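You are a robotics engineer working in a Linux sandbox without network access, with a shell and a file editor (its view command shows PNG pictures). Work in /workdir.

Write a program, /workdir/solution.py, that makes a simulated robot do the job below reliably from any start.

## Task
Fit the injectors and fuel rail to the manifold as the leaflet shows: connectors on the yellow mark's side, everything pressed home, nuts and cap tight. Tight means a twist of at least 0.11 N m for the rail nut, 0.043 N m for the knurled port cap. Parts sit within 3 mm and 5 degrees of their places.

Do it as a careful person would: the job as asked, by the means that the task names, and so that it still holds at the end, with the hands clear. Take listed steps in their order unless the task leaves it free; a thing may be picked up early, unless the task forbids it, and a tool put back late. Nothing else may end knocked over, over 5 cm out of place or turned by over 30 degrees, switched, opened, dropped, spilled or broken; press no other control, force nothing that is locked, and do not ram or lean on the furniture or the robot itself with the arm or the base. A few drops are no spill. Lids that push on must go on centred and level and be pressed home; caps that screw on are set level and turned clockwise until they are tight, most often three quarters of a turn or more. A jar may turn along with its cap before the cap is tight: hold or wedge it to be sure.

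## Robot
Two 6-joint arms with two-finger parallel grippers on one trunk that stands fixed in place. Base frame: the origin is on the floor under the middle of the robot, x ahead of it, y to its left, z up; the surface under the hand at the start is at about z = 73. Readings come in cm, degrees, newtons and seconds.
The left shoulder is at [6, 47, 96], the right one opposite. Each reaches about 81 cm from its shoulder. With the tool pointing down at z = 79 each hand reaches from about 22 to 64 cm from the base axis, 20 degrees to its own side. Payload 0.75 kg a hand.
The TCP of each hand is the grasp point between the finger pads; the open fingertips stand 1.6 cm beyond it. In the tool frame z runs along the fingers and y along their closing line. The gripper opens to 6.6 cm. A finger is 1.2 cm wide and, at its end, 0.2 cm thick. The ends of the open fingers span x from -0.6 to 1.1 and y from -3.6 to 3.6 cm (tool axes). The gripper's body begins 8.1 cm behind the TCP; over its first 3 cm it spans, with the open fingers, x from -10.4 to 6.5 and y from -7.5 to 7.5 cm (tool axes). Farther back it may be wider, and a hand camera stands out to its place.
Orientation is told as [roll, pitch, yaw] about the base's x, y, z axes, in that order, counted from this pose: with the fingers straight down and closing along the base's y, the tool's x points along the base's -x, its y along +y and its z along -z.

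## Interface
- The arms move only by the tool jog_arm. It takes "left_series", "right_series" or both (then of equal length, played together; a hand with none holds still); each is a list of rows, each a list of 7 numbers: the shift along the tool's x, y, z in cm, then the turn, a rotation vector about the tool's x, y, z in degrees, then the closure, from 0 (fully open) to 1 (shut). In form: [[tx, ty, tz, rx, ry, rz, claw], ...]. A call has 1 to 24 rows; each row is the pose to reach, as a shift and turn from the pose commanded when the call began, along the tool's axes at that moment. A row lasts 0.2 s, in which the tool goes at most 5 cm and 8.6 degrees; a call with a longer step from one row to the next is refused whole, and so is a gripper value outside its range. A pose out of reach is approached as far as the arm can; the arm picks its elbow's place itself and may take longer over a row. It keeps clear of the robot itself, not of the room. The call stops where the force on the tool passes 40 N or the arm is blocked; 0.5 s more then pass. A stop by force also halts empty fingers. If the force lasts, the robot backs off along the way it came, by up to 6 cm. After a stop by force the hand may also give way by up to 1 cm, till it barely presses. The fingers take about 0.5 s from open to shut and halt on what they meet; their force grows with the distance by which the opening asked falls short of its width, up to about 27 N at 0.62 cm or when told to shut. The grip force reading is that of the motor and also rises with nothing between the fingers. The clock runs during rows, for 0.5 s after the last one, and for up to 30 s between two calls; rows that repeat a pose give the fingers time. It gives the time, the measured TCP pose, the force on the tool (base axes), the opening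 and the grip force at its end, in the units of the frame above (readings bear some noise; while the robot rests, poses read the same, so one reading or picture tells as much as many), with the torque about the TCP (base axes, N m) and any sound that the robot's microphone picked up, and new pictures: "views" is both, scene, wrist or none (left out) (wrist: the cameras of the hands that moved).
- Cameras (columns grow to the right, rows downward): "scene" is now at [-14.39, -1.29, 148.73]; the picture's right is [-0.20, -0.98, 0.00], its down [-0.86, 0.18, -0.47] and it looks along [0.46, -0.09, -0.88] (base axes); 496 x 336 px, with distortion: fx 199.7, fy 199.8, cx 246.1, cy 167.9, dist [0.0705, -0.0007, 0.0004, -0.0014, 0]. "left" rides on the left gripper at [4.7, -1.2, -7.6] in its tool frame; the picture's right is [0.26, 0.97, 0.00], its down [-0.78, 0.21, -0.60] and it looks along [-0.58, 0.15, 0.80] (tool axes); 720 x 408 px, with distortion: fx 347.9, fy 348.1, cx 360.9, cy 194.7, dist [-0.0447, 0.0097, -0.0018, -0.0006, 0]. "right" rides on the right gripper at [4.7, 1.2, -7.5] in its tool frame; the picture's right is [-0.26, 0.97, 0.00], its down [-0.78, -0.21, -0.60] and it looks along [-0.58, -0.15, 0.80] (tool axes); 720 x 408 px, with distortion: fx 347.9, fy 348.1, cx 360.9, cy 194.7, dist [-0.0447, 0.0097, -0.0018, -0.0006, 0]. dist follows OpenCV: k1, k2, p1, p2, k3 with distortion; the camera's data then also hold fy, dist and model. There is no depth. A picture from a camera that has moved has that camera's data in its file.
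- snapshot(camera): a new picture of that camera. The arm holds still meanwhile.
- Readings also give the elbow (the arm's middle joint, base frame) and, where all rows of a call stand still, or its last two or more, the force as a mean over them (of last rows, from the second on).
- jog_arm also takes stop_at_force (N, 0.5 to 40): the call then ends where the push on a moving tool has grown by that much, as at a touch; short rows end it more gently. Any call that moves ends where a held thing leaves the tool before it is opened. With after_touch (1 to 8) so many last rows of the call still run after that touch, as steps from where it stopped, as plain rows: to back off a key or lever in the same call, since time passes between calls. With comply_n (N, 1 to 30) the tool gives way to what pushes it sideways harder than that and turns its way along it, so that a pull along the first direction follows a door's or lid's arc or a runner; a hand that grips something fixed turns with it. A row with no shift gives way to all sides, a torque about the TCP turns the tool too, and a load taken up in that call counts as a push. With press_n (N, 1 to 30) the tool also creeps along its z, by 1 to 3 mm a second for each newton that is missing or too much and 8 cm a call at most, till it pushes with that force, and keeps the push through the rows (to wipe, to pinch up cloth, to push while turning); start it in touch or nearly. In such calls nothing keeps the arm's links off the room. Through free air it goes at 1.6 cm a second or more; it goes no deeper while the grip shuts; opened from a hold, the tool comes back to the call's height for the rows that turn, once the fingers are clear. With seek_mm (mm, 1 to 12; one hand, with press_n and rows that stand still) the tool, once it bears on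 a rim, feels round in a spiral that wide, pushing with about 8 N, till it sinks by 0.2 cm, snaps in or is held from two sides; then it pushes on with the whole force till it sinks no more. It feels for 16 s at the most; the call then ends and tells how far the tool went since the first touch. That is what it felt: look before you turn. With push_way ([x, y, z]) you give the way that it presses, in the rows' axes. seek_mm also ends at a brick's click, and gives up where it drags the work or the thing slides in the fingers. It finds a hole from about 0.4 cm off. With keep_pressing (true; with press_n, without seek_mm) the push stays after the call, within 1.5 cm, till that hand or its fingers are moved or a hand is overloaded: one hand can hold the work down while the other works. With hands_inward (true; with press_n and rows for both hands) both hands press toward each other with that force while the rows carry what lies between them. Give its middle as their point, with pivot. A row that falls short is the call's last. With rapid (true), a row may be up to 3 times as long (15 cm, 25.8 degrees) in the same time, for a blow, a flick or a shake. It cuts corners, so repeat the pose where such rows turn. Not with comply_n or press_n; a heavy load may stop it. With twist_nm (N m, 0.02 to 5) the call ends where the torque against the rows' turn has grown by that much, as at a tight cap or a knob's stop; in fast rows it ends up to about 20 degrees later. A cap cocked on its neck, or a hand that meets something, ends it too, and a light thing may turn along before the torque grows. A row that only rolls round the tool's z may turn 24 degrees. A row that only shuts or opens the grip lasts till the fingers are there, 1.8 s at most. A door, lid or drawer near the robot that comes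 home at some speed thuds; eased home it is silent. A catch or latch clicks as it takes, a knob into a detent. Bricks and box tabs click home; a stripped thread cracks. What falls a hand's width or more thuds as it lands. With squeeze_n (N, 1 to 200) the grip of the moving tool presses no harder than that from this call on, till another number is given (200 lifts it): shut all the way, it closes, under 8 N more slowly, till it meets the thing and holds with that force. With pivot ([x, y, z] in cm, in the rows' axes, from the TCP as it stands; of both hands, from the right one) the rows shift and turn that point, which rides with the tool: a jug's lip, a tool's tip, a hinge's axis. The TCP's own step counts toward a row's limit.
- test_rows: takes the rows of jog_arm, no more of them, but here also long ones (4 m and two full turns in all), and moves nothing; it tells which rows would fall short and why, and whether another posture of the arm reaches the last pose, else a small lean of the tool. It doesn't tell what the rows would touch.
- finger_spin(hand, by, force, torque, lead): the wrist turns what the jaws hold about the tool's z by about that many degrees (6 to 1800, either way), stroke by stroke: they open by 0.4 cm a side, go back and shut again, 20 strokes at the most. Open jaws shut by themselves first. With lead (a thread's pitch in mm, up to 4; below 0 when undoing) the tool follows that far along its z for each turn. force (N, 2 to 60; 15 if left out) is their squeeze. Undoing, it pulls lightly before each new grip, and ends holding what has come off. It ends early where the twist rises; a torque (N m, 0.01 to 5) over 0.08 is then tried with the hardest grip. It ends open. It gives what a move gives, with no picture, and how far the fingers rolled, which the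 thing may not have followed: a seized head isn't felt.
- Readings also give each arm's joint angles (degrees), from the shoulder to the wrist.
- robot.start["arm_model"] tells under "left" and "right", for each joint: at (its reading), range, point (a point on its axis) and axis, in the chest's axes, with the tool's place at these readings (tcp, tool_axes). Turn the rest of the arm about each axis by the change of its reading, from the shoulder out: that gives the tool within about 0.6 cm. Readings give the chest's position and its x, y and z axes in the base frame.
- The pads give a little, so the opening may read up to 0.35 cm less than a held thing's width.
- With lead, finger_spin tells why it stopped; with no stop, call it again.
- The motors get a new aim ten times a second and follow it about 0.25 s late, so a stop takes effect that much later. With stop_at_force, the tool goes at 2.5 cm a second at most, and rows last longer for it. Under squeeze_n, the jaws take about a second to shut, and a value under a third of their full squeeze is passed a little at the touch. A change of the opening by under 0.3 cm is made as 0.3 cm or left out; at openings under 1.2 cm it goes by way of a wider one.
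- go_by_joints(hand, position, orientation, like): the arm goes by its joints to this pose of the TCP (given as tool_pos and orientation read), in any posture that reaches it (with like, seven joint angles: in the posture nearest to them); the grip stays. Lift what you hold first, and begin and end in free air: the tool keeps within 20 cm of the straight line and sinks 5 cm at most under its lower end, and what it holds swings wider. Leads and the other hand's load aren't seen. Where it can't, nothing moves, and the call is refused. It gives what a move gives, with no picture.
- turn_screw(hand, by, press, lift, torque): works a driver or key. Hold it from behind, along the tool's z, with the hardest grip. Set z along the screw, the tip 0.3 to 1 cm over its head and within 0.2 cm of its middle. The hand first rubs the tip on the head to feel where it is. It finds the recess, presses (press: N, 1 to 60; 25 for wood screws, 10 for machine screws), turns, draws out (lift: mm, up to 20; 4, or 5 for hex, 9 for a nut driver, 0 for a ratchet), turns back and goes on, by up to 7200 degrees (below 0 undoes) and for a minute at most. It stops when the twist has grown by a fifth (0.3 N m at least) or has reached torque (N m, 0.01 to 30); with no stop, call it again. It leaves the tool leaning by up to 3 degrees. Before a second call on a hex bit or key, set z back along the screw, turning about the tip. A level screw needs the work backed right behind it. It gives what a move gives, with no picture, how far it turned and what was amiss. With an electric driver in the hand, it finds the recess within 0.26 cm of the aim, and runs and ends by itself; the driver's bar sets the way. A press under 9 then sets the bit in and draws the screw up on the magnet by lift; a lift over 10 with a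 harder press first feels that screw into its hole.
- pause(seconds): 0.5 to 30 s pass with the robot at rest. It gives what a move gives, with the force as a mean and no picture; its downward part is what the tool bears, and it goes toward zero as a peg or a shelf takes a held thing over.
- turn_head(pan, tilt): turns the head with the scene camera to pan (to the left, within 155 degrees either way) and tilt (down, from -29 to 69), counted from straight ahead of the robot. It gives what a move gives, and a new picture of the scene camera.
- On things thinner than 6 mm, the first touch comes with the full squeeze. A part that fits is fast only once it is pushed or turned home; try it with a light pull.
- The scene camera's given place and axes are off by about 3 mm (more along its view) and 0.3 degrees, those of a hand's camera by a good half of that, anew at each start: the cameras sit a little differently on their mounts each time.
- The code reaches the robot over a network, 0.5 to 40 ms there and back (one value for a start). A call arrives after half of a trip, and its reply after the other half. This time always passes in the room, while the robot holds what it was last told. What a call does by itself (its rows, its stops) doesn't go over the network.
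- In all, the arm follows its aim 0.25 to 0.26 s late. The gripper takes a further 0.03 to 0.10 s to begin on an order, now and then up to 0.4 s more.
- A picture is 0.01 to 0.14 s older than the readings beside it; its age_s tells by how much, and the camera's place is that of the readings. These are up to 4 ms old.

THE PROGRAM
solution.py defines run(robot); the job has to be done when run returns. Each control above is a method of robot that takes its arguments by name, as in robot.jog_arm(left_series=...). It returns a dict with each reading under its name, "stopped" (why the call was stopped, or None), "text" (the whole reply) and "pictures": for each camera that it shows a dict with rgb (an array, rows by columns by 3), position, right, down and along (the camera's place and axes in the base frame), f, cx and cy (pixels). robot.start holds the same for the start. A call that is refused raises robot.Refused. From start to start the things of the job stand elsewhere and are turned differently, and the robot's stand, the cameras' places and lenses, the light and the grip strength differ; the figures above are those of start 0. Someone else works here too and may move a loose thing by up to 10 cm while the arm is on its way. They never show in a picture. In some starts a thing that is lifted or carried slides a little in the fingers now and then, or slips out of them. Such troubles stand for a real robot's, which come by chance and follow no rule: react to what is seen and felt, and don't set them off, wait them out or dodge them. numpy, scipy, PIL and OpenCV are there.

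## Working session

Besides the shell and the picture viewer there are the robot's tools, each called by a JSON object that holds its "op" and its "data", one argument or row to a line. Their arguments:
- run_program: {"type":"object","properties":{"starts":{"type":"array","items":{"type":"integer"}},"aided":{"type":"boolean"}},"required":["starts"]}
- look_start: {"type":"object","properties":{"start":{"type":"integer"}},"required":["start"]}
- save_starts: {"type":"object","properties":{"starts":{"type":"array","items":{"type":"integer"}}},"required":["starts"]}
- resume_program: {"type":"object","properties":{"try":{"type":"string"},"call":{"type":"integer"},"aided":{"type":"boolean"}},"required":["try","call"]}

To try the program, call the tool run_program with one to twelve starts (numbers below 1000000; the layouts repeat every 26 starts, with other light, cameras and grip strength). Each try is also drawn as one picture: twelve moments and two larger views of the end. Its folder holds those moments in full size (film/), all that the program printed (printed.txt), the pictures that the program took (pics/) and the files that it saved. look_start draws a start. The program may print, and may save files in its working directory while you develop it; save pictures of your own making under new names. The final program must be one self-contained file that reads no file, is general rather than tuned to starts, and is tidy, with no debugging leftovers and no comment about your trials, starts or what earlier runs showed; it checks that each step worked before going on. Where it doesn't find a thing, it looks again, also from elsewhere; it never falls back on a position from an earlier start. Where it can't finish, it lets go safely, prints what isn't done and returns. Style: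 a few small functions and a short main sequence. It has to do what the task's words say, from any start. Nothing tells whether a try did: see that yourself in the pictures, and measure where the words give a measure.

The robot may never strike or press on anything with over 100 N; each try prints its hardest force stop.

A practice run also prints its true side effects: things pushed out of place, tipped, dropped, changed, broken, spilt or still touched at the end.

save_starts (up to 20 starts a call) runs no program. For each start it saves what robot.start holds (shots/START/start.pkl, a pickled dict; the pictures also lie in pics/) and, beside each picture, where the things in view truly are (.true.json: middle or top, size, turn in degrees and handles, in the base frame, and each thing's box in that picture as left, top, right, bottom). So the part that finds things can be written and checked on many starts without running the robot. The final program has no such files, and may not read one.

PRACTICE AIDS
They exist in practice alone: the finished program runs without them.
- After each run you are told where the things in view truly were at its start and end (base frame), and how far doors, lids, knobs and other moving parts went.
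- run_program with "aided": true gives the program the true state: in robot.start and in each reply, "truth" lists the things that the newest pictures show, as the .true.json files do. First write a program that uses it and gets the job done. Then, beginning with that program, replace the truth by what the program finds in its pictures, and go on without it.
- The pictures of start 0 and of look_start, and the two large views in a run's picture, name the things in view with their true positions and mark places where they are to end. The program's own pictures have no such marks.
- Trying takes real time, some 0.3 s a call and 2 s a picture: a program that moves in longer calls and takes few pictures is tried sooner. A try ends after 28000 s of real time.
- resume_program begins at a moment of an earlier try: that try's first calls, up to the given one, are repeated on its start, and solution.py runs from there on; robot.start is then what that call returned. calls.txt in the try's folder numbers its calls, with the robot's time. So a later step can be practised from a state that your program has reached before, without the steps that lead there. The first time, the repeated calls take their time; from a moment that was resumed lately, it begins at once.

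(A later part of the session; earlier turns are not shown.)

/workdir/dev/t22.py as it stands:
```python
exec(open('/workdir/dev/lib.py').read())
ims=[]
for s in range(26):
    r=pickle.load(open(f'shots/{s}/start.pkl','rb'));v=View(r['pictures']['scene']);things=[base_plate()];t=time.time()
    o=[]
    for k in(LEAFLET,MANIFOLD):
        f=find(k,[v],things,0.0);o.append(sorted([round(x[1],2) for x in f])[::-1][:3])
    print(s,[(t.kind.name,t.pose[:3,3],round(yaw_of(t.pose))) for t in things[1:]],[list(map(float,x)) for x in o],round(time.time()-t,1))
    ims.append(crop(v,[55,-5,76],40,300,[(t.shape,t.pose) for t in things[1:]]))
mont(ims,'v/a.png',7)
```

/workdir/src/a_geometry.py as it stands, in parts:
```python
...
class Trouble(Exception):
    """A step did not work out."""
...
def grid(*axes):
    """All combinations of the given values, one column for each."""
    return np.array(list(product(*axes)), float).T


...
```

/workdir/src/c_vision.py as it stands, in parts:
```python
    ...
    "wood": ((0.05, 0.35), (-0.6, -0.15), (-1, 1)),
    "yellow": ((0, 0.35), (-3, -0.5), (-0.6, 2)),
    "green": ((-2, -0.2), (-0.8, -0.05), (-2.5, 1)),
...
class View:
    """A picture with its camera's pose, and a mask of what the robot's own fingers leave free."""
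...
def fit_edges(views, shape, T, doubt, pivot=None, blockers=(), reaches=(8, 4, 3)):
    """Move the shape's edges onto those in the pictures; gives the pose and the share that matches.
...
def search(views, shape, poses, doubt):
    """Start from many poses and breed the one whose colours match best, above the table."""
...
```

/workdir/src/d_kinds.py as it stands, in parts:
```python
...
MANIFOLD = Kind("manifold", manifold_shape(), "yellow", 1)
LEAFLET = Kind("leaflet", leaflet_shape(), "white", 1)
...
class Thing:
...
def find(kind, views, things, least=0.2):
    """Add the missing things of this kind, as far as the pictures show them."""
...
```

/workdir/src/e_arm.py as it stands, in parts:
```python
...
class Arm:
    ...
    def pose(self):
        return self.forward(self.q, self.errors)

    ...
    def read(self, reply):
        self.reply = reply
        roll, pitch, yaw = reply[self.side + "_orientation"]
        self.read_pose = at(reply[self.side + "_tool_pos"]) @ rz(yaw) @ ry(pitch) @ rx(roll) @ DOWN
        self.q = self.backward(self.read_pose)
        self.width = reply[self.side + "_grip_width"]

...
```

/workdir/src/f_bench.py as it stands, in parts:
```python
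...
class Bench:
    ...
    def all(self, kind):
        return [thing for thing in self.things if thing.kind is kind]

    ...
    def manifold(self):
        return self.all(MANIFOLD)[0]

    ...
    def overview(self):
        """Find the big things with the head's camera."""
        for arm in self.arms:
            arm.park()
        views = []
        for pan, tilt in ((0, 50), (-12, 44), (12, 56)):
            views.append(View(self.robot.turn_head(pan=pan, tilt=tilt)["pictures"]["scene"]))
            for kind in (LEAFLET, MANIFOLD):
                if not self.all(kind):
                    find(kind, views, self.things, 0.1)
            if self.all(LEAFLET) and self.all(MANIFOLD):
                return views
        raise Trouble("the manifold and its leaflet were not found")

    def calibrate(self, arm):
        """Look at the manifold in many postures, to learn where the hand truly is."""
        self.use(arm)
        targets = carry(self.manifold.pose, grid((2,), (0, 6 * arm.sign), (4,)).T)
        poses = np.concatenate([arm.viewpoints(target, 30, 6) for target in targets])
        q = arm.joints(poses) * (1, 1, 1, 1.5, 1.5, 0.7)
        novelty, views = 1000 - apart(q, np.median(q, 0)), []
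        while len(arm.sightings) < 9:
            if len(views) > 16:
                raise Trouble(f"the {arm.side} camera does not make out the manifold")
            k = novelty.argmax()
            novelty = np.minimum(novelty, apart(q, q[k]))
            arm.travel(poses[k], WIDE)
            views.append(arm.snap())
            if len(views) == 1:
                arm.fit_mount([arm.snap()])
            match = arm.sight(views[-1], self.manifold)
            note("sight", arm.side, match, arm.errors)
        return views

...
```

View /workdir/v/a.png

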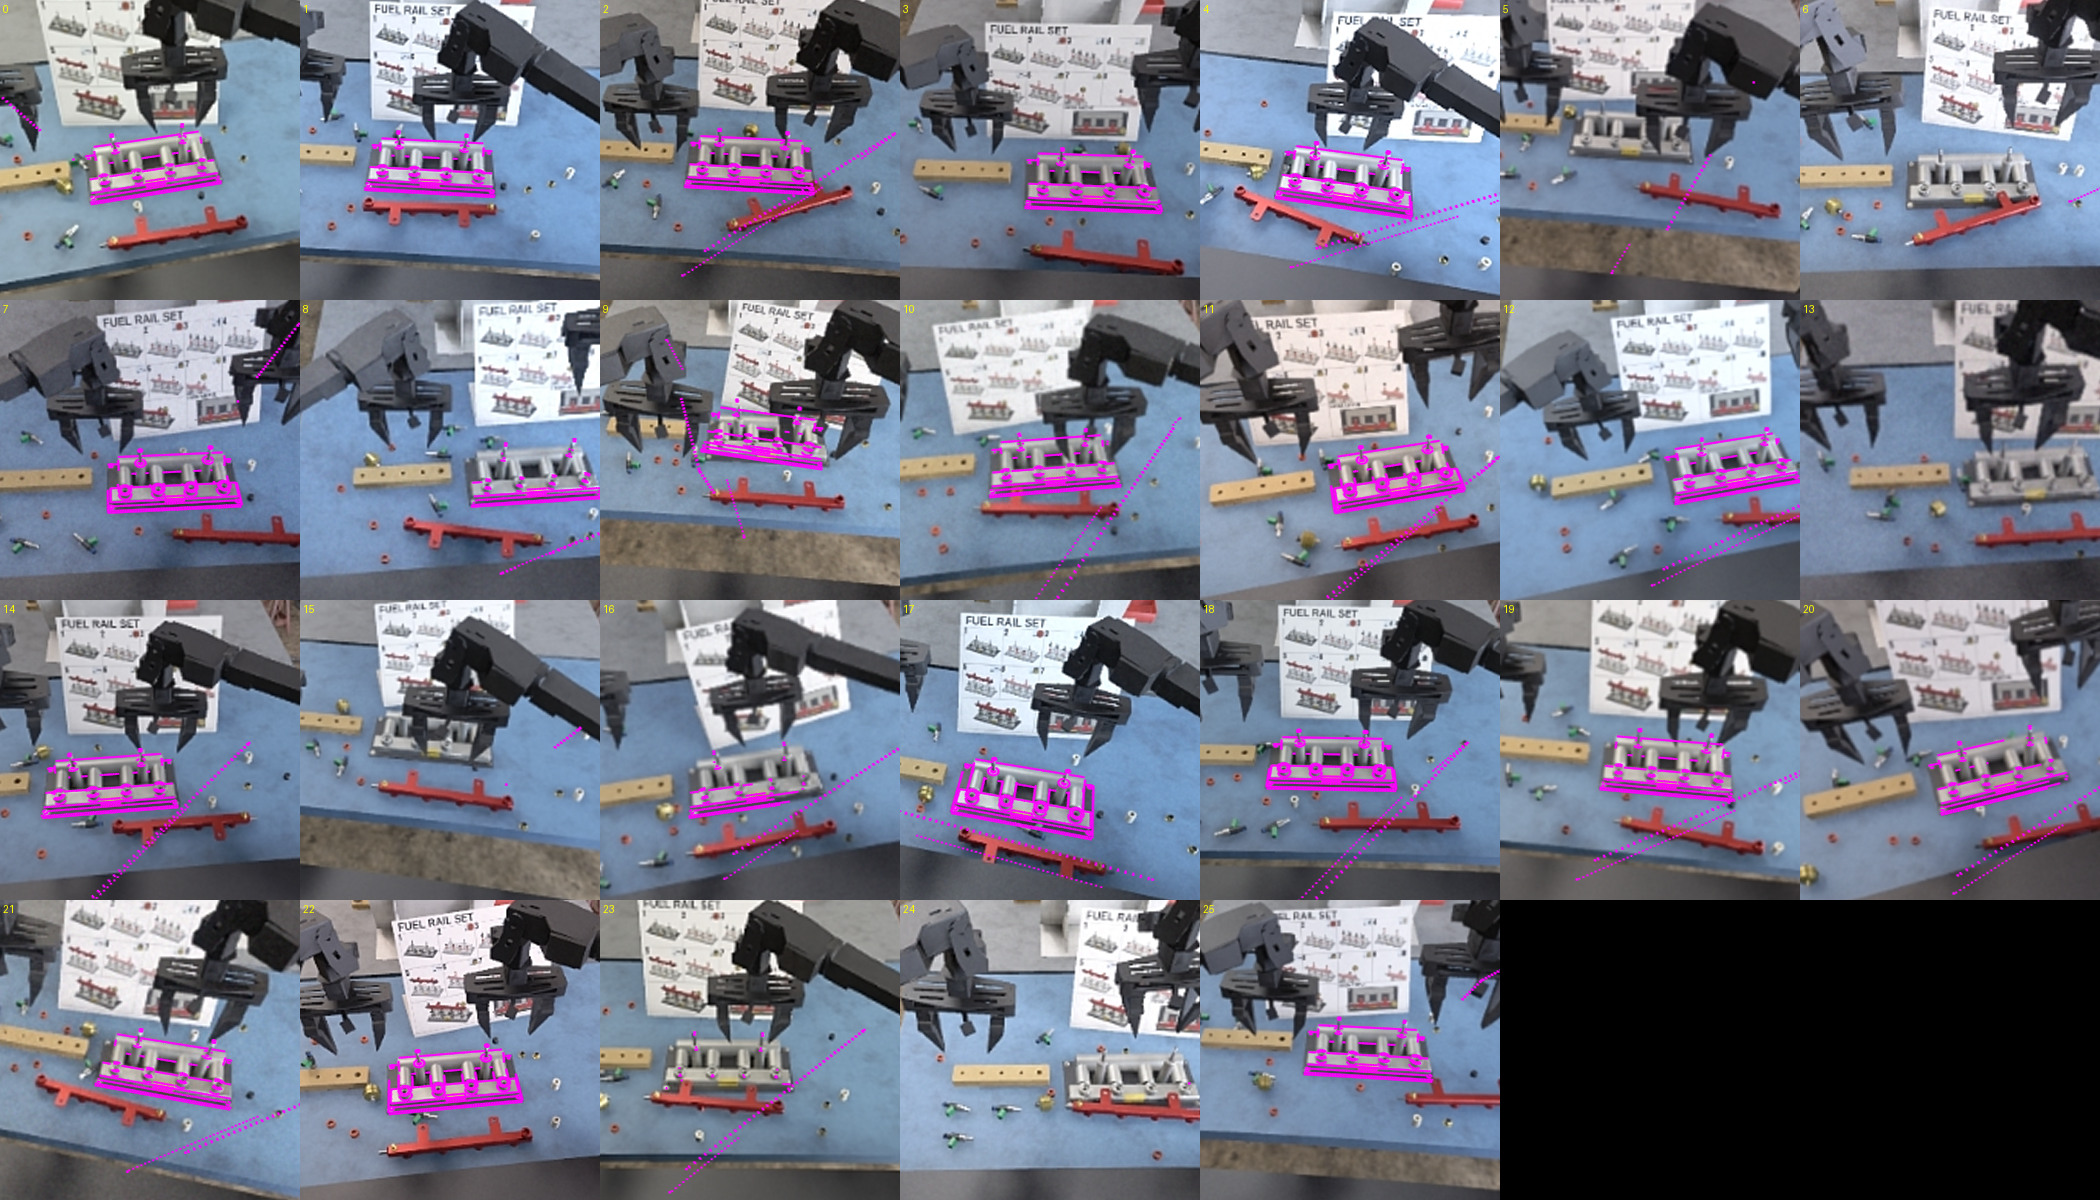

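```bash
cd /workdir && python3 - <<'E'
s=open('src/f_bench.py').read()
a=s.index("        views = []\n        for pan");b=s.index("    def calibrate")
s=s[:a]+'''        views = []
        for pan, tilt in ((0, 50), (-12, 44), (12, 56)):
            views.append(View(self.robot.turn_head(pan=pan, tilt=tilt)["pictures"]["scene"]))
            find(MANIFOLD, views, self.things, 0.3)
            if self.all(MANIFOLD):
                self.things.append(find_leaflet(views, self.manifold))
                return views
        raise Trouble("the manifold was not found")

'''+s[b:]
open('src/f_bench.py','w').write(s)
s=open('src/d_kinds.py').read()
s+='''

def find_leaflet(views, manifold):
    """The leaflet stands somewhere behind the manifold and faces the robot."""
    x, y, yaw = grid(np.arange(12, 42, 2), np.arange(-24, 25, 3), np.arange(-25, 26, 10))
    poses = at(manifold.pose[:3, 3]) @ at(x, y, 0) @ rz(yaw)
    doubt = np.array((0.1, 0.1, 4, 1.5, 1.5, 0.02))
    T, _ = search(views, LEAFLET.shape, poses, doubt)
    return Thing(LEAFLET, fit_edges(views, LEAFLET.shape, T, doubt, reaches=(6, 4, 3))[0], True)
'''
open('src/d_kinds.py','w').write(s)
s=open('src/c_vision.py').read()
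s=s.replace('"yellow": ((0, 0.35), (-3, -0.5), (-0.6, 2))','"yellow": ((-0.05, 0.35), (-3, -0.3), (-0.6, 2))')
open('src/c_vision.py','w').write(s)
s=open('dev/t22.py').read()
s=s.replace("for k in(LEAFLET,MANIFOLD):","for k in(MANIFOLD,):").replace("    print(s,","    if len(things)>1: things.append(find_leaflet([v],things[1]))\n    print(s,").replace("[55,-5,76],40,300","[60,-5,80],45,260")
open('dev/t22.py','w').write(s)
E
python3 dev/t22.py
```

```text
0 [('manifold', array([59.94,  7.  , 72.99]), -97), ('leaflet', array([99.28, 16.75, 73.02]), -30)] [[0.27, 0.03]] 0.4
1 [('manifold', array([58.76, 12.94, 72.98]), -87), ('leaflet', array([101.18,  17.61,  73.  ]), -7)] [[0.27, 0.11, -0.0]] 0.5
2 [('manifold', array([56.5 , -4.04, 72.96]), -173), ('leaflet', array([104.86,  -2.68,  73.02]), -12)] [[0.31, 0.15, -0.05]] 0.5
3 [('manifold', array([62.46,  1.07, 73.03]), -73), ('leaflet', array([ 94.12, -17.61,  73.02]), 23)] [[0.28, 0.11, 0.0]] 0.4
4 [('manifold', array([51.43,  4.27, 73.02]), -166), ('leaflet', array([97.48, 19.09, 73.09]), -2)] [[0.16, 0.14]] 0.3
5 [] [[0.0, -0.0, 0.0]] 0.3
6 [('manifold', array([41.76, -9.96, 73.02]), 0), ('leaflet', array([ 88.84, -13.07,  73.01]), 31)] [[0.39, 0.14, -0.01]] 0.5
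7 [('manifold', array([ 41.33, -10.04,  73.01]), 0), ('leaflet', array([ 84.64, -10.9 ,  73.04]), -36)] [[0.42, 0.09, -0.0]] 0.6
8 [('manifold', array([ 42.58, -24.85,  72.96]), 3), ('leaflet', array([ 82.74, -31.74,  72.97]), 34)] [[0.42, 0.12, -0.03]] 0.4
9 [('manifold', array([63.45,  8.06, 73.  ]), -171), ('leaflet', array([107.14, -13.07,  73.  ]), 38)] [[0.1, -0.03]] 0.3
10 [('manifold', array([60.54,  9.1 , 72.99]), -77), ('leaflet', array([88.09,  2.66, 73.04]), 33)] [[0.22, 0.11, -0.03]] 0.4
11 [('manifold', array([55.37,  2.6 , 73.04]), -73), ('leaflet', array([98.6 , -9.35, 73.05]), 24)] [[0.2, 0.04, -0.01]] 0.5
12 [('manifold', array([ 54.94, -12.22,  72.98]), -90), ('leaflet', array([ 95.27, -30.54,  73.01]), 29)] [[0.21, 0.03]] 0.3
13 [('manifold', array([ 41.75, -24.79,  72.97]), 0), ('leaflet', array([90.54, -0.25, 72.96]), 4)] [[0.38, 0.25, 0.21]] 0.5
14 [('manifold', array([54.91, 16.42, 73.04]), -102), ('leaflet', array([97.31, 15.84, 73.03]), -39)] [[0.24, 0.11, -0.05]] 0.4
15 [('manifold', array([70.2 , 18.44, 73.04]), -77), ('leaflet', array([111.24,  15.08,  73.07]), -3)] [[0.18, 0.13]] 0.3
16 [('manifold', array([42.02, -5.09, 72.99]), -1), ('leaflet', array([90.07, 15.47, 72.97]), -14)] [[0.49, 0.32, 0.14]] 0.7
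17 [('manifold', array([36.18, -0.25, 73.01]), 0), ('leaflet', array([80.06,  8.24, 72.96]), 41)] [[0.49, 0.17, 0.1]] 0.6
18 [('manifold', array([60.85, 11.24, 73.05]), -100), ('leaflet', array([105.74,   3.42,  73.02]), -27)] [[0.19, 0.11]] 0.3
19 [('manifold', array([46.95, -9.54, 72.99]), 0), ('leaflet', array([88.83, -4.82, 73.01]), 38)] [[0.43, 0.16, 0.02]] 0.4
20 [('manifold', array([49.55,  3.52, 73.01]), -169), ('leaflet', array([83.78, -9.63, 72.99]), -41)] [[0.08, 0.01]] 0.3
21 [('manifold', array([67.4 ,  5.76, 72.96]), -74), ('leaflet', array([89.24,  1.96, 72.96]), 46)] [[0.26, 0.22, 0.08]] 0.4
22 [('manifold', array([55.03,  7.53, 73.03]), -96), ('leaflet', array([97.93, -1.72, 73.03]), 0)] [[0.14, 0.14, 0.0]] 0.4
23 [('manifold', array([46.61,  1.21, 73.  ]), 0), ('leaflet', array([90.35, 12.17, 73.03]), 40)] [[0.46, 0.22]] 0.3
24 [('manifold', array([ 41.61, -24.92,  72.98]), 0), ('leaflet', array([ 87.7 , -29.12,  72.95]), 49)] [[0.39, 0.19, 0.16]] 0.4
25 [('manifold', array([65.01,  4.88, 73.01]), -86), ('leaflet', array([103.58, -12.51,  73.05]), 25)] [[0.29, 0.12, 0.01]] 0.4
```

View /workdir/v/a.png

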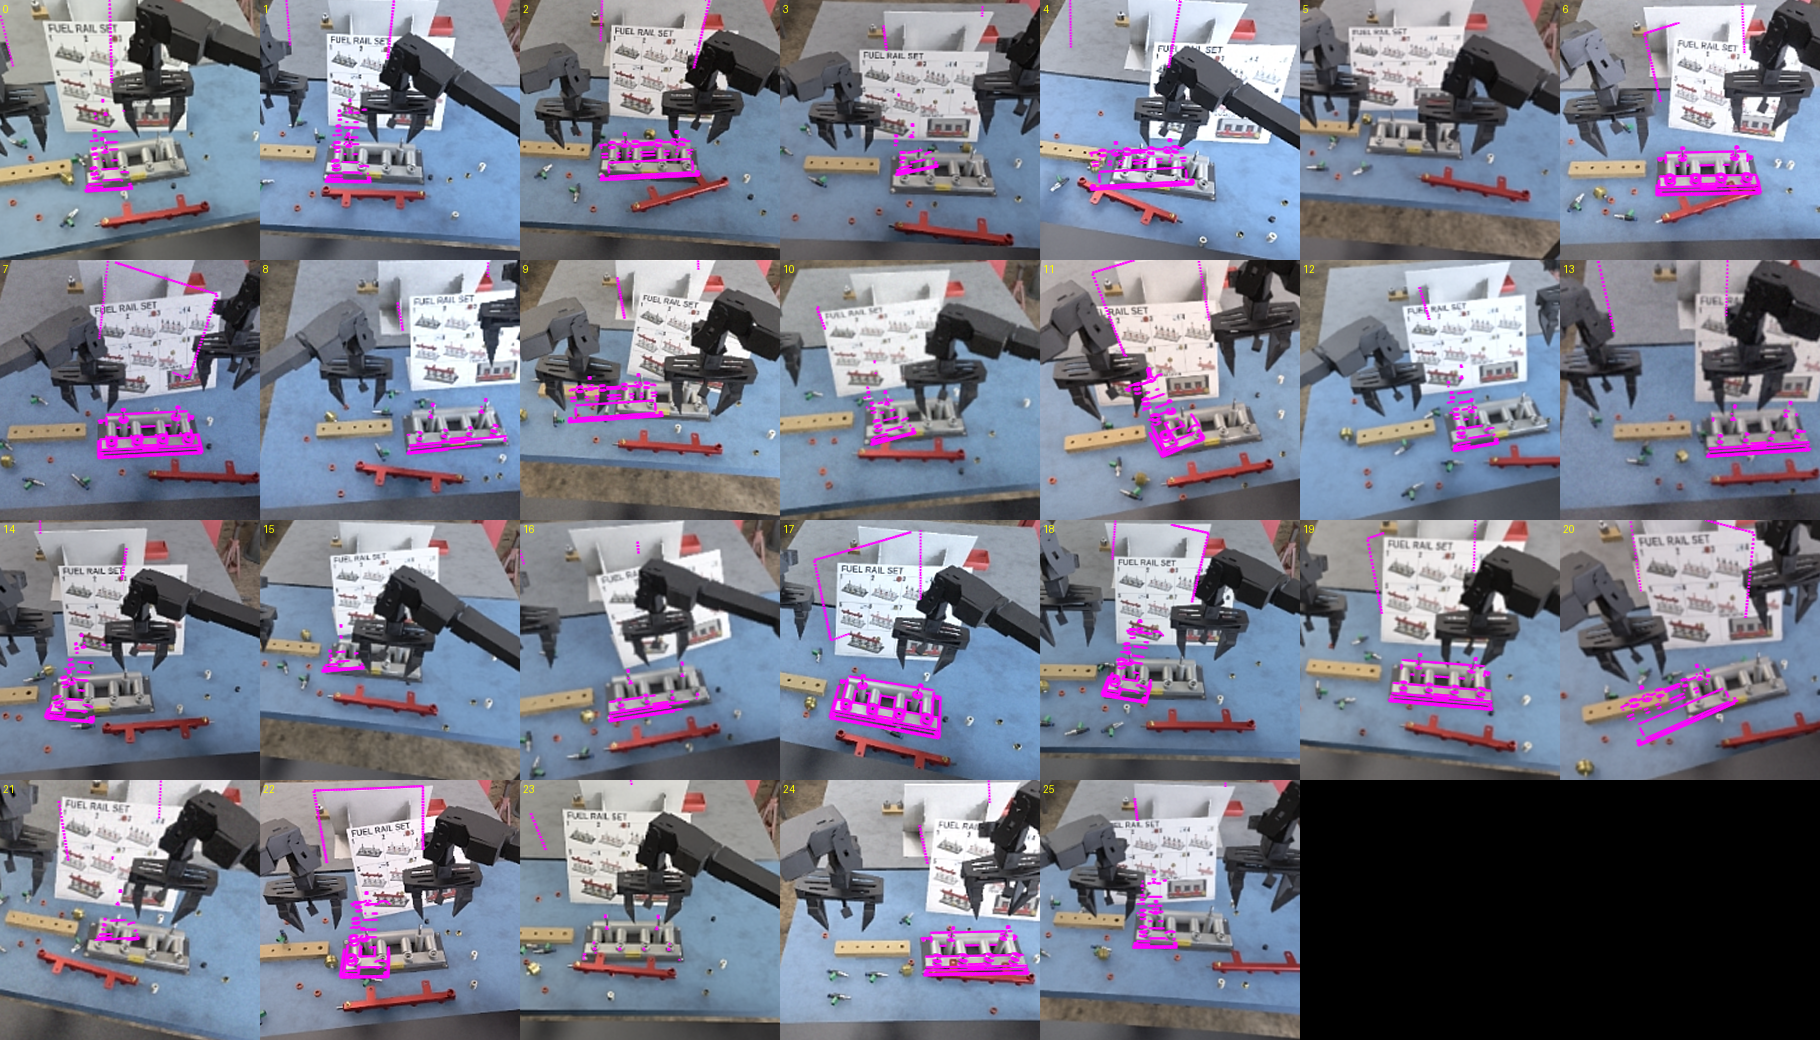

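```bash
cd /workdir && ls -la . src dev v runs && wc -l src/*.py dev/*.py
```

```text
.:
total 44
drwxr-xr-x  9 agent agent 4096 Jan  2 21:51 .
drwxr-xr-x 22 root  root  4096 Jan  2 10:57 ..
drwxr-xr-x  2 agent agent 4096 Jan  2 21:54 dev
drwxr-xr-x  2 agent agent 4096 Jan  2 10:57 pics
drwxr-xr-x  7 agent agent 4096 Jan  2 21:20 runs
drwxr-xr-x 28 agent agent 4096 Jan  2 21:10 shots
-rw-r--r--  1 agent agent 7389 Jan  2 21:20 solution.py
drwxr-xr-x  2 agent agent 4096 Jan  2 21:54 src
drwxr-xr-x  3 agent agent 4096 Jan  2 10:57 start0
drwxr-xr-x  2 agent agent 4096 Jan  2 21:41 v

dev:
total 592740
drwxr-xr-x 2 agent agent      4096 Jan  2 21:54 .
drwxr-xr-x 9 agent agent      4096 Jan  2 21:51 ..
-rw-r--r-- 1 agent agent      1101 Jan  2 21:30 P.pkl
-rw-r--r-- 1 agent agent      1150 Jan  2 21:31 P2.pkl
-rw-r--r-- 1 agent agent       278 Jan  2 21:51 Tinj0.pkl
-rw-r--r-- 1 agent agent       278 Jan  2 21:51 Tinj1.pkl
-rw-r--r-- 1 agent agent      2673 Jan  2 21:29 ba.py
-rw-r--r-- 1 agent agent      4767 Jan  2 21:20 base0.py
-rw-r--r-- 1 agent agent       185 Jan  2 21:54 build.py
-rw-r--r-- 1 agent agent      1040 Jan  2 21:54 devtail.py
-rw-r--r-- 1 agent agent       621 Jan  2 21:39 env.py
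-rw-r--r-- 1 agent agent       633 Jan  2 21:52 inj.pkl
-rw-r--r-- 1 agent agent       742 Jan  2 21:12 kin.py
-rw-r--r-- 1 agent agent      1666 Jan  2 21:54 lib.py
-rw-r--r-- 1 agent agent       773 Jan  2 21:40 rail.pkl
-rw-r--r-- 1 agent agent       559 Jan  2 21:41 reg.pkl
-rw-r--r-- 1 agent agent      1128 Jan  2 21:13 t1.py
-rw-r--r-- 1 agent agent      1121 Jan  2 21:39 t10.py
-rw-r--r-- 1 agent agent       546 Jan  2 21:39 t11.py
-rw-r--r-- 1 agent agent      1544 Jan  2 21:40 t12.py
-rw-r--r-- 1 agent agent      3695 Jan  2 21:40 t13.py
-rw-r--r-- 1 agent agent      2000 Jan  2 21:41 t14.py
-rw-r--r-- 1 agent agent      3259 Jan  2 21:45 t15.py
-rw-r--r-- 1 agent agent       899 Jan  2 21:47 t16.py
-rw-r--r-- 1 agent agent       570 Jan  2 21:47 t17.py
-rw-r--r-- 1 agent agent       943 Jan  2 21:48 t18.py
-rw-r--r-- 1 agent agent      1414 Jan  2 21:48 t19.py
-rw-r--r-- 1 agent agent      1449 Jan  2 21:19 t2.py
-rw-r--r-- 1 agent agent       881 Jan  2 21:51 t20.py
-rw-r--r-- 1 agent agent       640 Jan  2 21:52 t21.py
-rw-r--r-- 1 agent agent       617 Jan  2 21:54 t22.py
-rw-r--r-- 1 agent agent      1998 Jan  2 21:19 t3.py
-rw-r--r-- 1 agent agent      1111 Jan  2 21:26 t4.py
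-rw-r--r-- 1 agent agent       551 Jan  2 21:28 t5.py
-rw-r--r-- 1 agent agent       862 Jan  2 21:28 t6.py
-rw-r--r-- 1 agent agent      1062 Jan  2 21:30 t7.py
-rw-r--r-- 1 agent agent      1124 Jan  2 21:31 t8.py
-rw-r--r-- 1 agent agent      1506 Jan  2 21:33 t9.py
-rw-r--r-- 1 agent agent 185796022 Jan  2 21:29 views.pkl
-rw-r--r-- 1 agent agent 185799390 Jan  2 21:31 views2.pkl
-rw-r--r-- 1 agent agent 235186890 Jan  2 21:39 views3.pkl
-rw-r--r-- 1 agent agent     10565 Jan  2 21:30 vis0.py

runs:
total 28
drwxr-xr-x 7 agent agent 4096 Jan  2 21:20 .
drwxr-xr-x 9 agent agent 4096 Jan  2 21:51 ..
drwxr-xr-x 3 agent agent 4096 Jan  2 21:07 002_start1
drwxr-xr-x 4 agent agent 4096 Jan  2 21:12 004_start0
drwxr-xr-x 4 agent agent 4096 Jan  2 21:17 005_start17
drwxr-xr-x 4 agent agent 4096 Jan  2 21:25 006_start17
drwxr-xr-x 4 agent agent 4096 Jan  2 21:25 006_start43

src:
total 60
drwxr-xr-x 2 agent agent  4096 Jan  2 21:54 .
drwxr-xr-x 9 agent agent  4096 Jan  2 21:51 ..
-rw-r--r-- 1 agent agent  2425 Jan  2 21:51 a_geometry.py
-rw-r--r-- 1 agent agent  8257 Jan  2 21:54 b_shapes.py
-rw-r--r-- 1 agent agent 10031 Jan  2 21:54 c_vision.py
-rw-r--r-- 1 agent agent  6021 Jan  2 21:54 d_kinds.py
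-rw-r--r-- 1 agent agent 11402 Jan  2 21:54 e_arm.py
-rw-r--r-- 1 agent agent  3532 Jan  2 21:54 f_bench.py

v:
total 6216
drwxr-xr-x 2 agent agent    4096 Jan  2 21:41 .
drwxr-xr-x 9 agent agent    4096 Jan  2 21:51 ..
-rw-r--r-- 1 agent agent 2564271 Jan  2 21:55 a.png
-rw-r--r-- 1 agent agent  765839 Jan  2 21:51 b.png
-rw-r--r-- 1 agent agent 1201638 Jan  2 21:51 c.png
-rw-r--r-- 1 agent agent 1787567 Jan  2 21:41 d.png
-rw-r--r-- 1 agent agent     707 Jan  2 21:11 lay.py
-rw-r--r-- 1 agent agent     832 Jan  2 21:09 mont.py
-rw-r--r-- 1 agent agent   18668 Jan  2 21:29 t6.txt
   95 src/a_geometry.py
  202 src/b_shapes.py
  199 src/c_vision.py
  134 src/d_kinds.py
  220 src/e_arm.py
   84 src/f_bench.py
   46 dev/ba.py
   89 dev/base0.py
    4 dev/build.py
   22 dev/devtail.py
   11 dev/env.py
   16 dev/kin.py
   33 dev/lib.py
   19 dev/t1.py
   22 dev/t10.py
   12 dev/t11.py
   23 dev/t12.py
   61 dev/t13.py
   30 dev/t14.py
   55 dev/t15.py
   16 dev/t16.py
    8 dev/t17.py
   21 dev/t18.py
   24 dev/t19.py
   27 dev/t2.py
   13 dev/t20.py
    9 dev/t21.py
   11 dev/t22.py
   32 dev/t3.py
   23 dev/t4.py
   11 dev/t5.py
   17 dev/t6.py
   20 dev/t7.py
   17 dev/t8.py
   22 dev/t9.py
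  195 dev/vis0.py
 1843 total
```

```bash
cd /workdir && cat src/a_geometry.py src/b_shapes.py
```

```text
"""Fit seals, injectors, spacers, rail, nuts, regulator and cap to the manifold.

Lengths are in cm and angles in degrees. A pose is a 4 x 4 matrix, and most helpers take
whole stacks of them. Every part is found by fitting a model of it to the pictures.
"""
from dataclasses import dataclass
from functools import cached_property, lru_cache
from itertools import product

import cv2
import numpy as np
from scipy.optimize import least_squares
from scipy.spatial.transform import Rotation

TABLE = 73.0
UP = np.array([0.0, 0.0, 1.0])
EYE = np.eye(4)
RANDOM = np.random.default_rng(0)


class Trouble(Exception):
    """A step did not work out."""


# ---------------------------------------------------------------- poses

def unit(v):
    return v / np.linalg.norm(v, axis=-1, keepdims=True)


def at(*place):
    """A shift, given as x, y, z or as one array of points."""
    p = np.asarray(place[0], float) if len(place) == 1 else np.stack(np.broadcast_arrays(*place), -1)
    T = np.tile(EYE, p.shape[:-1] + (1, 1))
    T[..., :3, 3] = p
    return T


def turn(vector):
    """A turn, given as a rotation vector."""
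    vector = np.asarray(vector, float)
    T = at(np.zeros(vector.shape))
    R = Rotation.from_rotvec(vector.reshape(-1, 3), degrees=True).as_matrix()
    T[..., :3, :3] = R.reshape(vector.shape + (3,))
    return T


def rx(angle):
    return turn(np.multiply.outer(angle, (1, 0, 0)))


def ry(angle):
    return turn(np.multiply.outer(angle, (0, 1, 0)))


def rz(angle):
    return turn(np.multiply.outer(angle, (0, 0, 1)))


def inv(T):
    return np.linalg.inv(T)


def carry(T, points):
    return np.asarray(points, float) @ np.swapaxes(T[..., :3, :3], -1, -2) + \
        (T[..., None, :3, 3] if np.ndim(points) > 1 else T[..., :3, 3])


def twist(x, pivot=(0, 0, 0)):
    """A turn by x[:3] about the pivot, then a shift by x[3:]."""
    return at(pivot + x[..., 3:]) @ turn(x[..., :3]) @ at(np.negative(pivot))


def rotation_of(T):
    return Rotation.from_matrix(T[..., :3, :3]).as_rotvec(degrees=True)


def yaw_of(T):
    return np.degrees(np.arctan2(T[..., 1, 0], T[..., 0, 0]))


def tilt_of(T):
    return np.degrees(np.arccos(np.clip(T[..., 2, 2], -1, 1)))


def apart(a, b):
    return np.linalg.norm(np.subtract(a, b), axis=-1)


def grid(*axes):
    """All combinations of the given values, one column for each."""
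    return np.array(list(product(*axes)), float).T


DOWN = ry(180)


# ---------------------------------------------------------------- models of the things

class Shape:
    """Coloured cylinders and boxes, with the edges that they show in a picture."""

    def __init__(self, step):
        self.step, self.solids, self.lines, self.flanks = step, [], [], []

    def spread(self, length, least=2):
        n = max(least, round(length / self.step))
        return (np.arange(n) + 0.5) / n

    def line(self, a, b):
        t = self.spread(apart(a, b))
        self.lines.append((a + np.outer(t, b - a), np.tile(unit(b - a), (len(t), 1))))

    def circle(self, T, radius):
        around = T @ rz(360 * self.spread(6.3 * radius, 12))
        self.lines.append((carry(around, (radius, 0, 0)), around[:, :3, 1]))

    def cylinder(self, colour, radius, z0, z1, T=EYE, rims=(0, 1), flanks=True):
        self.solids.append((colour, T @ at(0, 0, (z0 + z1) / 2), np.array([radius, radius, (z1 - z0) / 2]), True))
        for end in rims:
            self.circle(T @ at(0, 0, (z0, z1)[end]), radius)
        if flanks:
            along = T @ at(0, 0, z0 + (z1 - z0) * self.spread(z1 - z0))
            self.flanks.append((along[:, :3, 3], T[:3, 2], radius))

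    def box(self, colour, low, high, T=EYE, edges=True):
        self.solids.append((colour, T @ at(np.add(low, high) / 2), np.subtract(high, low) / 2, False))
        corners = carry(T, list(product(*zip(low, high))))
        for i, bit in product(range(8), (1, 2, 4)):
            if edges and not i & bit:
                self.line(corners[i], corners[i + bit])

    def distance(self, points):
        """Distance of points from the surface, negative inside."""
        best = np.full(points.shape[:-1], np.inf)
        for _, T, half, is_round in self.solids:
            p = np.abs((points - T[:3, 3]) @ T[:3, :3])
            d = np.stack([np.hypot(p[..., 0], p[..., 1]), p[..., 2]], -1) - half[1:] if is_round else p - half
            best = np.minimum(best, np.linalg.norm(np.maximum(d, 0), axis=-1) + np.minimum(d.max(-1), 0))
        return best

    def hides(self, points, eye, grow=-0.03):
        """Which of the points the shape hides from the eye."""
        hidden = np.zeros(len(points), bool)
        for _, T, half, is_round in self.solids:
            half = half + grow
            p, d = (points - T[:3, 3]) @ T[:3, :3], (eye - points) @ T[:3, :3] + 1e-9
            a, b = (-half - p) / d, (half - p) / d
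            enter, leave = np.minimum(a, b).max(1), np.maximum(a, b).min(1)
            if is_round:
                A, B = (d[:, :2] ** 2).sum(1), (p * d)[:, :2].sum(1)
                root = np.sqrt(np.maximum(B * B - A * ((p[:, :2] ** 2).sum(1) - half[0] ** 2), 0))
                enter, leave = np.maximum(enter, (-B - root) / A), np.minimum(leave, (root - B) / A)
            hidden |= np.maximum(enter, 0) < np.minimum(leave, 1)
        return hidden

    def edges(self, eye):
        """Points on the edges seen from the eye, and the edges' directions."""
        lines = list(self.lines)
        for (middle, axis, radius), sign in product(self.flanks, (1, -1)):
            out = eye - middle[0] - axis * (axis @ (eye - middle[0]))
            k = min(radius / np.linalg.norm(out), 1)
            offset = radius * (k * unit(out) + sign * np.sqrt(1 - k * k) * np.cross(axis, unit(out)))
            lines.append((middle + offset, np.tile(axis, (len(middle), 1))))
        points, ways = map(np.concatenate, zip(*lines))
        seen = ~self.hides(points, eye)
        return points[seen], ways[seen]

    @cached_property
    def skin(self):
        """Points all over the surface, with their normals and colours."""
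        points, normals, colours = [], [], []
        for colour, T, half, is_round in self.solids:
            faces = half.prod() / half
            n = int(8 * faces.sum() / self.step ** 2) + 8
            p, normal = RANDOM.uniform(-1, 1, (n, 3)), np.eye(3)[RANDOM.choice(3, n, p=faces / faces.sum())]
            normal *= np.sign(p)
            p = np.where(normal != 0, normal, p)
            if is_round:
                p[:, :2] = unit(p[:, :2]) * np.abs(p[:, :2]).max(1, keepdims=True)
                normal[:, :2] = p[:, :2] * (normal[:, 2:] == 0)
            points.append(carry(T, p * half))
            normals.append(normal @ T[:3, :3].T)
            colours.append(np.full(n, list(COLOURS).index(colour)))
        points, normals, colours = map(np.concatenate, (points, normals, colours))
        keep = RANDOM.permutation(np.flatnonzero(self.distance(points + 0.02 * normals) > 0))
        return points[keep], normals[keep], colours[keep]

    @cached_property
    def hulls(self):
        """The corners of each solid."""
        rim = np.concatenate([carry(rz(np.arange(0, 360, 30)), (1, 0, z)) for z in (-1, 1)])
        cube = grid(*[(-1, 1)] * 3).T
        return [carry(T, half * (rim if is_round else cube)) for _, T, half, is_round in self.solids]

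    @cached_property
    def corners(self):
        return np.concatenate(self.hulls)

    @cached_property
    def bounds(self):
        return self.corners.min(0), self.corners.max(0)

    @cached_property
    def middle(self):
        return np.mean(self.bounds, 0)


PORTS = at(0, np.array([-12, -4, 4, 12]), 0)
STUDS = at(4.2, np.array([-8, 8]), 0)
PORT_TOP, POST_TOP, STUD_TOP = 4.33, 8.97, 13.25
RAIL_TOP, RAIL_END = 3.3, 14.3


def manifold_shape():
    s = Shape(0.4)
    s.box("grey", (-3.4, -16.33, 0), (11.38, 16.33, 0.75))
    s.box("light", (-2.04, -15.55, 0.75), (2.19, 15.55, 2.45))
    s.box("yellow", (-2.06, -2.42, 1.6), (-1.08, 2.42, 2.47))
    s.cylinder("light", 2.2, -13.4, 13.4, at(9.21, 0, 2.67) @ rx(90))
    for port in PORTS:
        s.cylinder("light", 1.47, 2.45, PORT_TOP, port)
        s.circle(port @ at(0, 0, PORT_TOP), 1.02)
        s.cylinder("light", 1.7, 2.19, 9.21, port @ at(0, 0, 2.33) @ ry(90), rims=())
    for stud in STUDS:
        s.cylinder("light", 1.2, 0.75, POST_TOP, stud, rims=(1,))
        s.cylinder("grey", 0.38, POST_TOP, STUD_TOP, stud)
    for x, y in product((-2.42, 10.75), (-15.54, 15.54)):
        s.cylinder("light", 0.49, 0.75, 0.98, at(x, y, 0), rims=(1,), flanks=False)
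    return s


def rail_shape():
    s = Shape(0.3)
    s.box("red", (-1.1, -15.8, 1.4), (1.1, 15.8, RAIL_TOP - 0.3))
    s.box("red", (-0.83, -15.55, 1.1), (0.83, 15.55, RAIL_TOP))
    for port in PORTS:
        s.cylinder("red", 1.05, 0, 1.2, port, rims=(0,))
    for stud in STUDS:
        s.box("red", (-3.37, -1.2, RAIL_TOP - 0.35), (1.2, 1.2, RAIL_TOP), stud)
        s.circle(stud @ at(0, 0, RAIL_TOP), 0.43)
    s.cylinder("red", 1.08, RAIL_TOP, 4.5, at(0, -RAIL_END, 0))
    s.circle(at(0, -RAIL_END, 4.5), 0.8)
    s.cylinder("brass", 0.7, RAIL_TOP, 3.7, at(0, RAIL_END, 0))
    s.cylinder("brass", 0.38, 3.7, 4.7, at(0, RAIL_END, 0))
    s.cylinder("grey", 0.33, 15.8, 17.55, at(0, 0, 2.3) @ rx(-90))
    return s


def injector_shape():
    s = Shape(0.15)
    s.cylinder("grey", 0.43, 0, 1.75, rims=(0,))
    s.cylinder("grey", 0.83, 1.75, 3.1, rims=(0,))
    s.cylinder("dark", 0.84, 3.1, 5.25)
    s.cylinder("dark", 0.52, 5.25, 7.0, rims=(1,))
    s.cylinder("blue", 0.66, 6.24, 6.52)
    s.box("green", (-2.8, -0.72, -0.56), (-0.42, 0.72, 0.56), at(0, 0, 3.92) @ ry(20))
    return s


def regulator_shape():
    s = Shape(0.2)
    s.cylinder("grey", 0.52, 0, 1.3, rims=(0,))
    s.cylinder("dark", 0.66, 0.3, 0.56)
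    s.cylinder("brass", 1.81, 1.3, 3.55)
    s.cylinder("brass", 2.07, 2.27, 2.53)
    s.cylinder("brass", 1.3, 3.55, 4.05, rims=(1,), flanks=False)
    s.cylinder("brass", 0.24, 4.05, 5.15)
    return s


def ring_shape(colour, radius, height, hole=None):
    s = Shape(0.12)
    s.cylinder(colour, radius, 0, height)
    for z in (0, height) if hole else ():
        s.circle(at(0, 0, z), hole)
    return s


def nut_shape():
    s = ring_shape("brass", 0.75, 0.15)
    s.cylinder("brass", 0.62, 0.15, 1.0, rims=(1,))
    s.circle(at(0, 0, 1.0), 0.38)
    return s


def board_shape():
    s = Shape(0.4)
    s.box("wood", (-2.6, -12.25, 0), (2.6, 12.25, 2.35))
    return s


def leaflet_shape():
    """A tent card; its origin is under the middle of the front edge."""
    s = Shape(1.0)
    s.box("white", (0, -21, 0), (0.2, 21, 28.2), ry(20))
    return s
```

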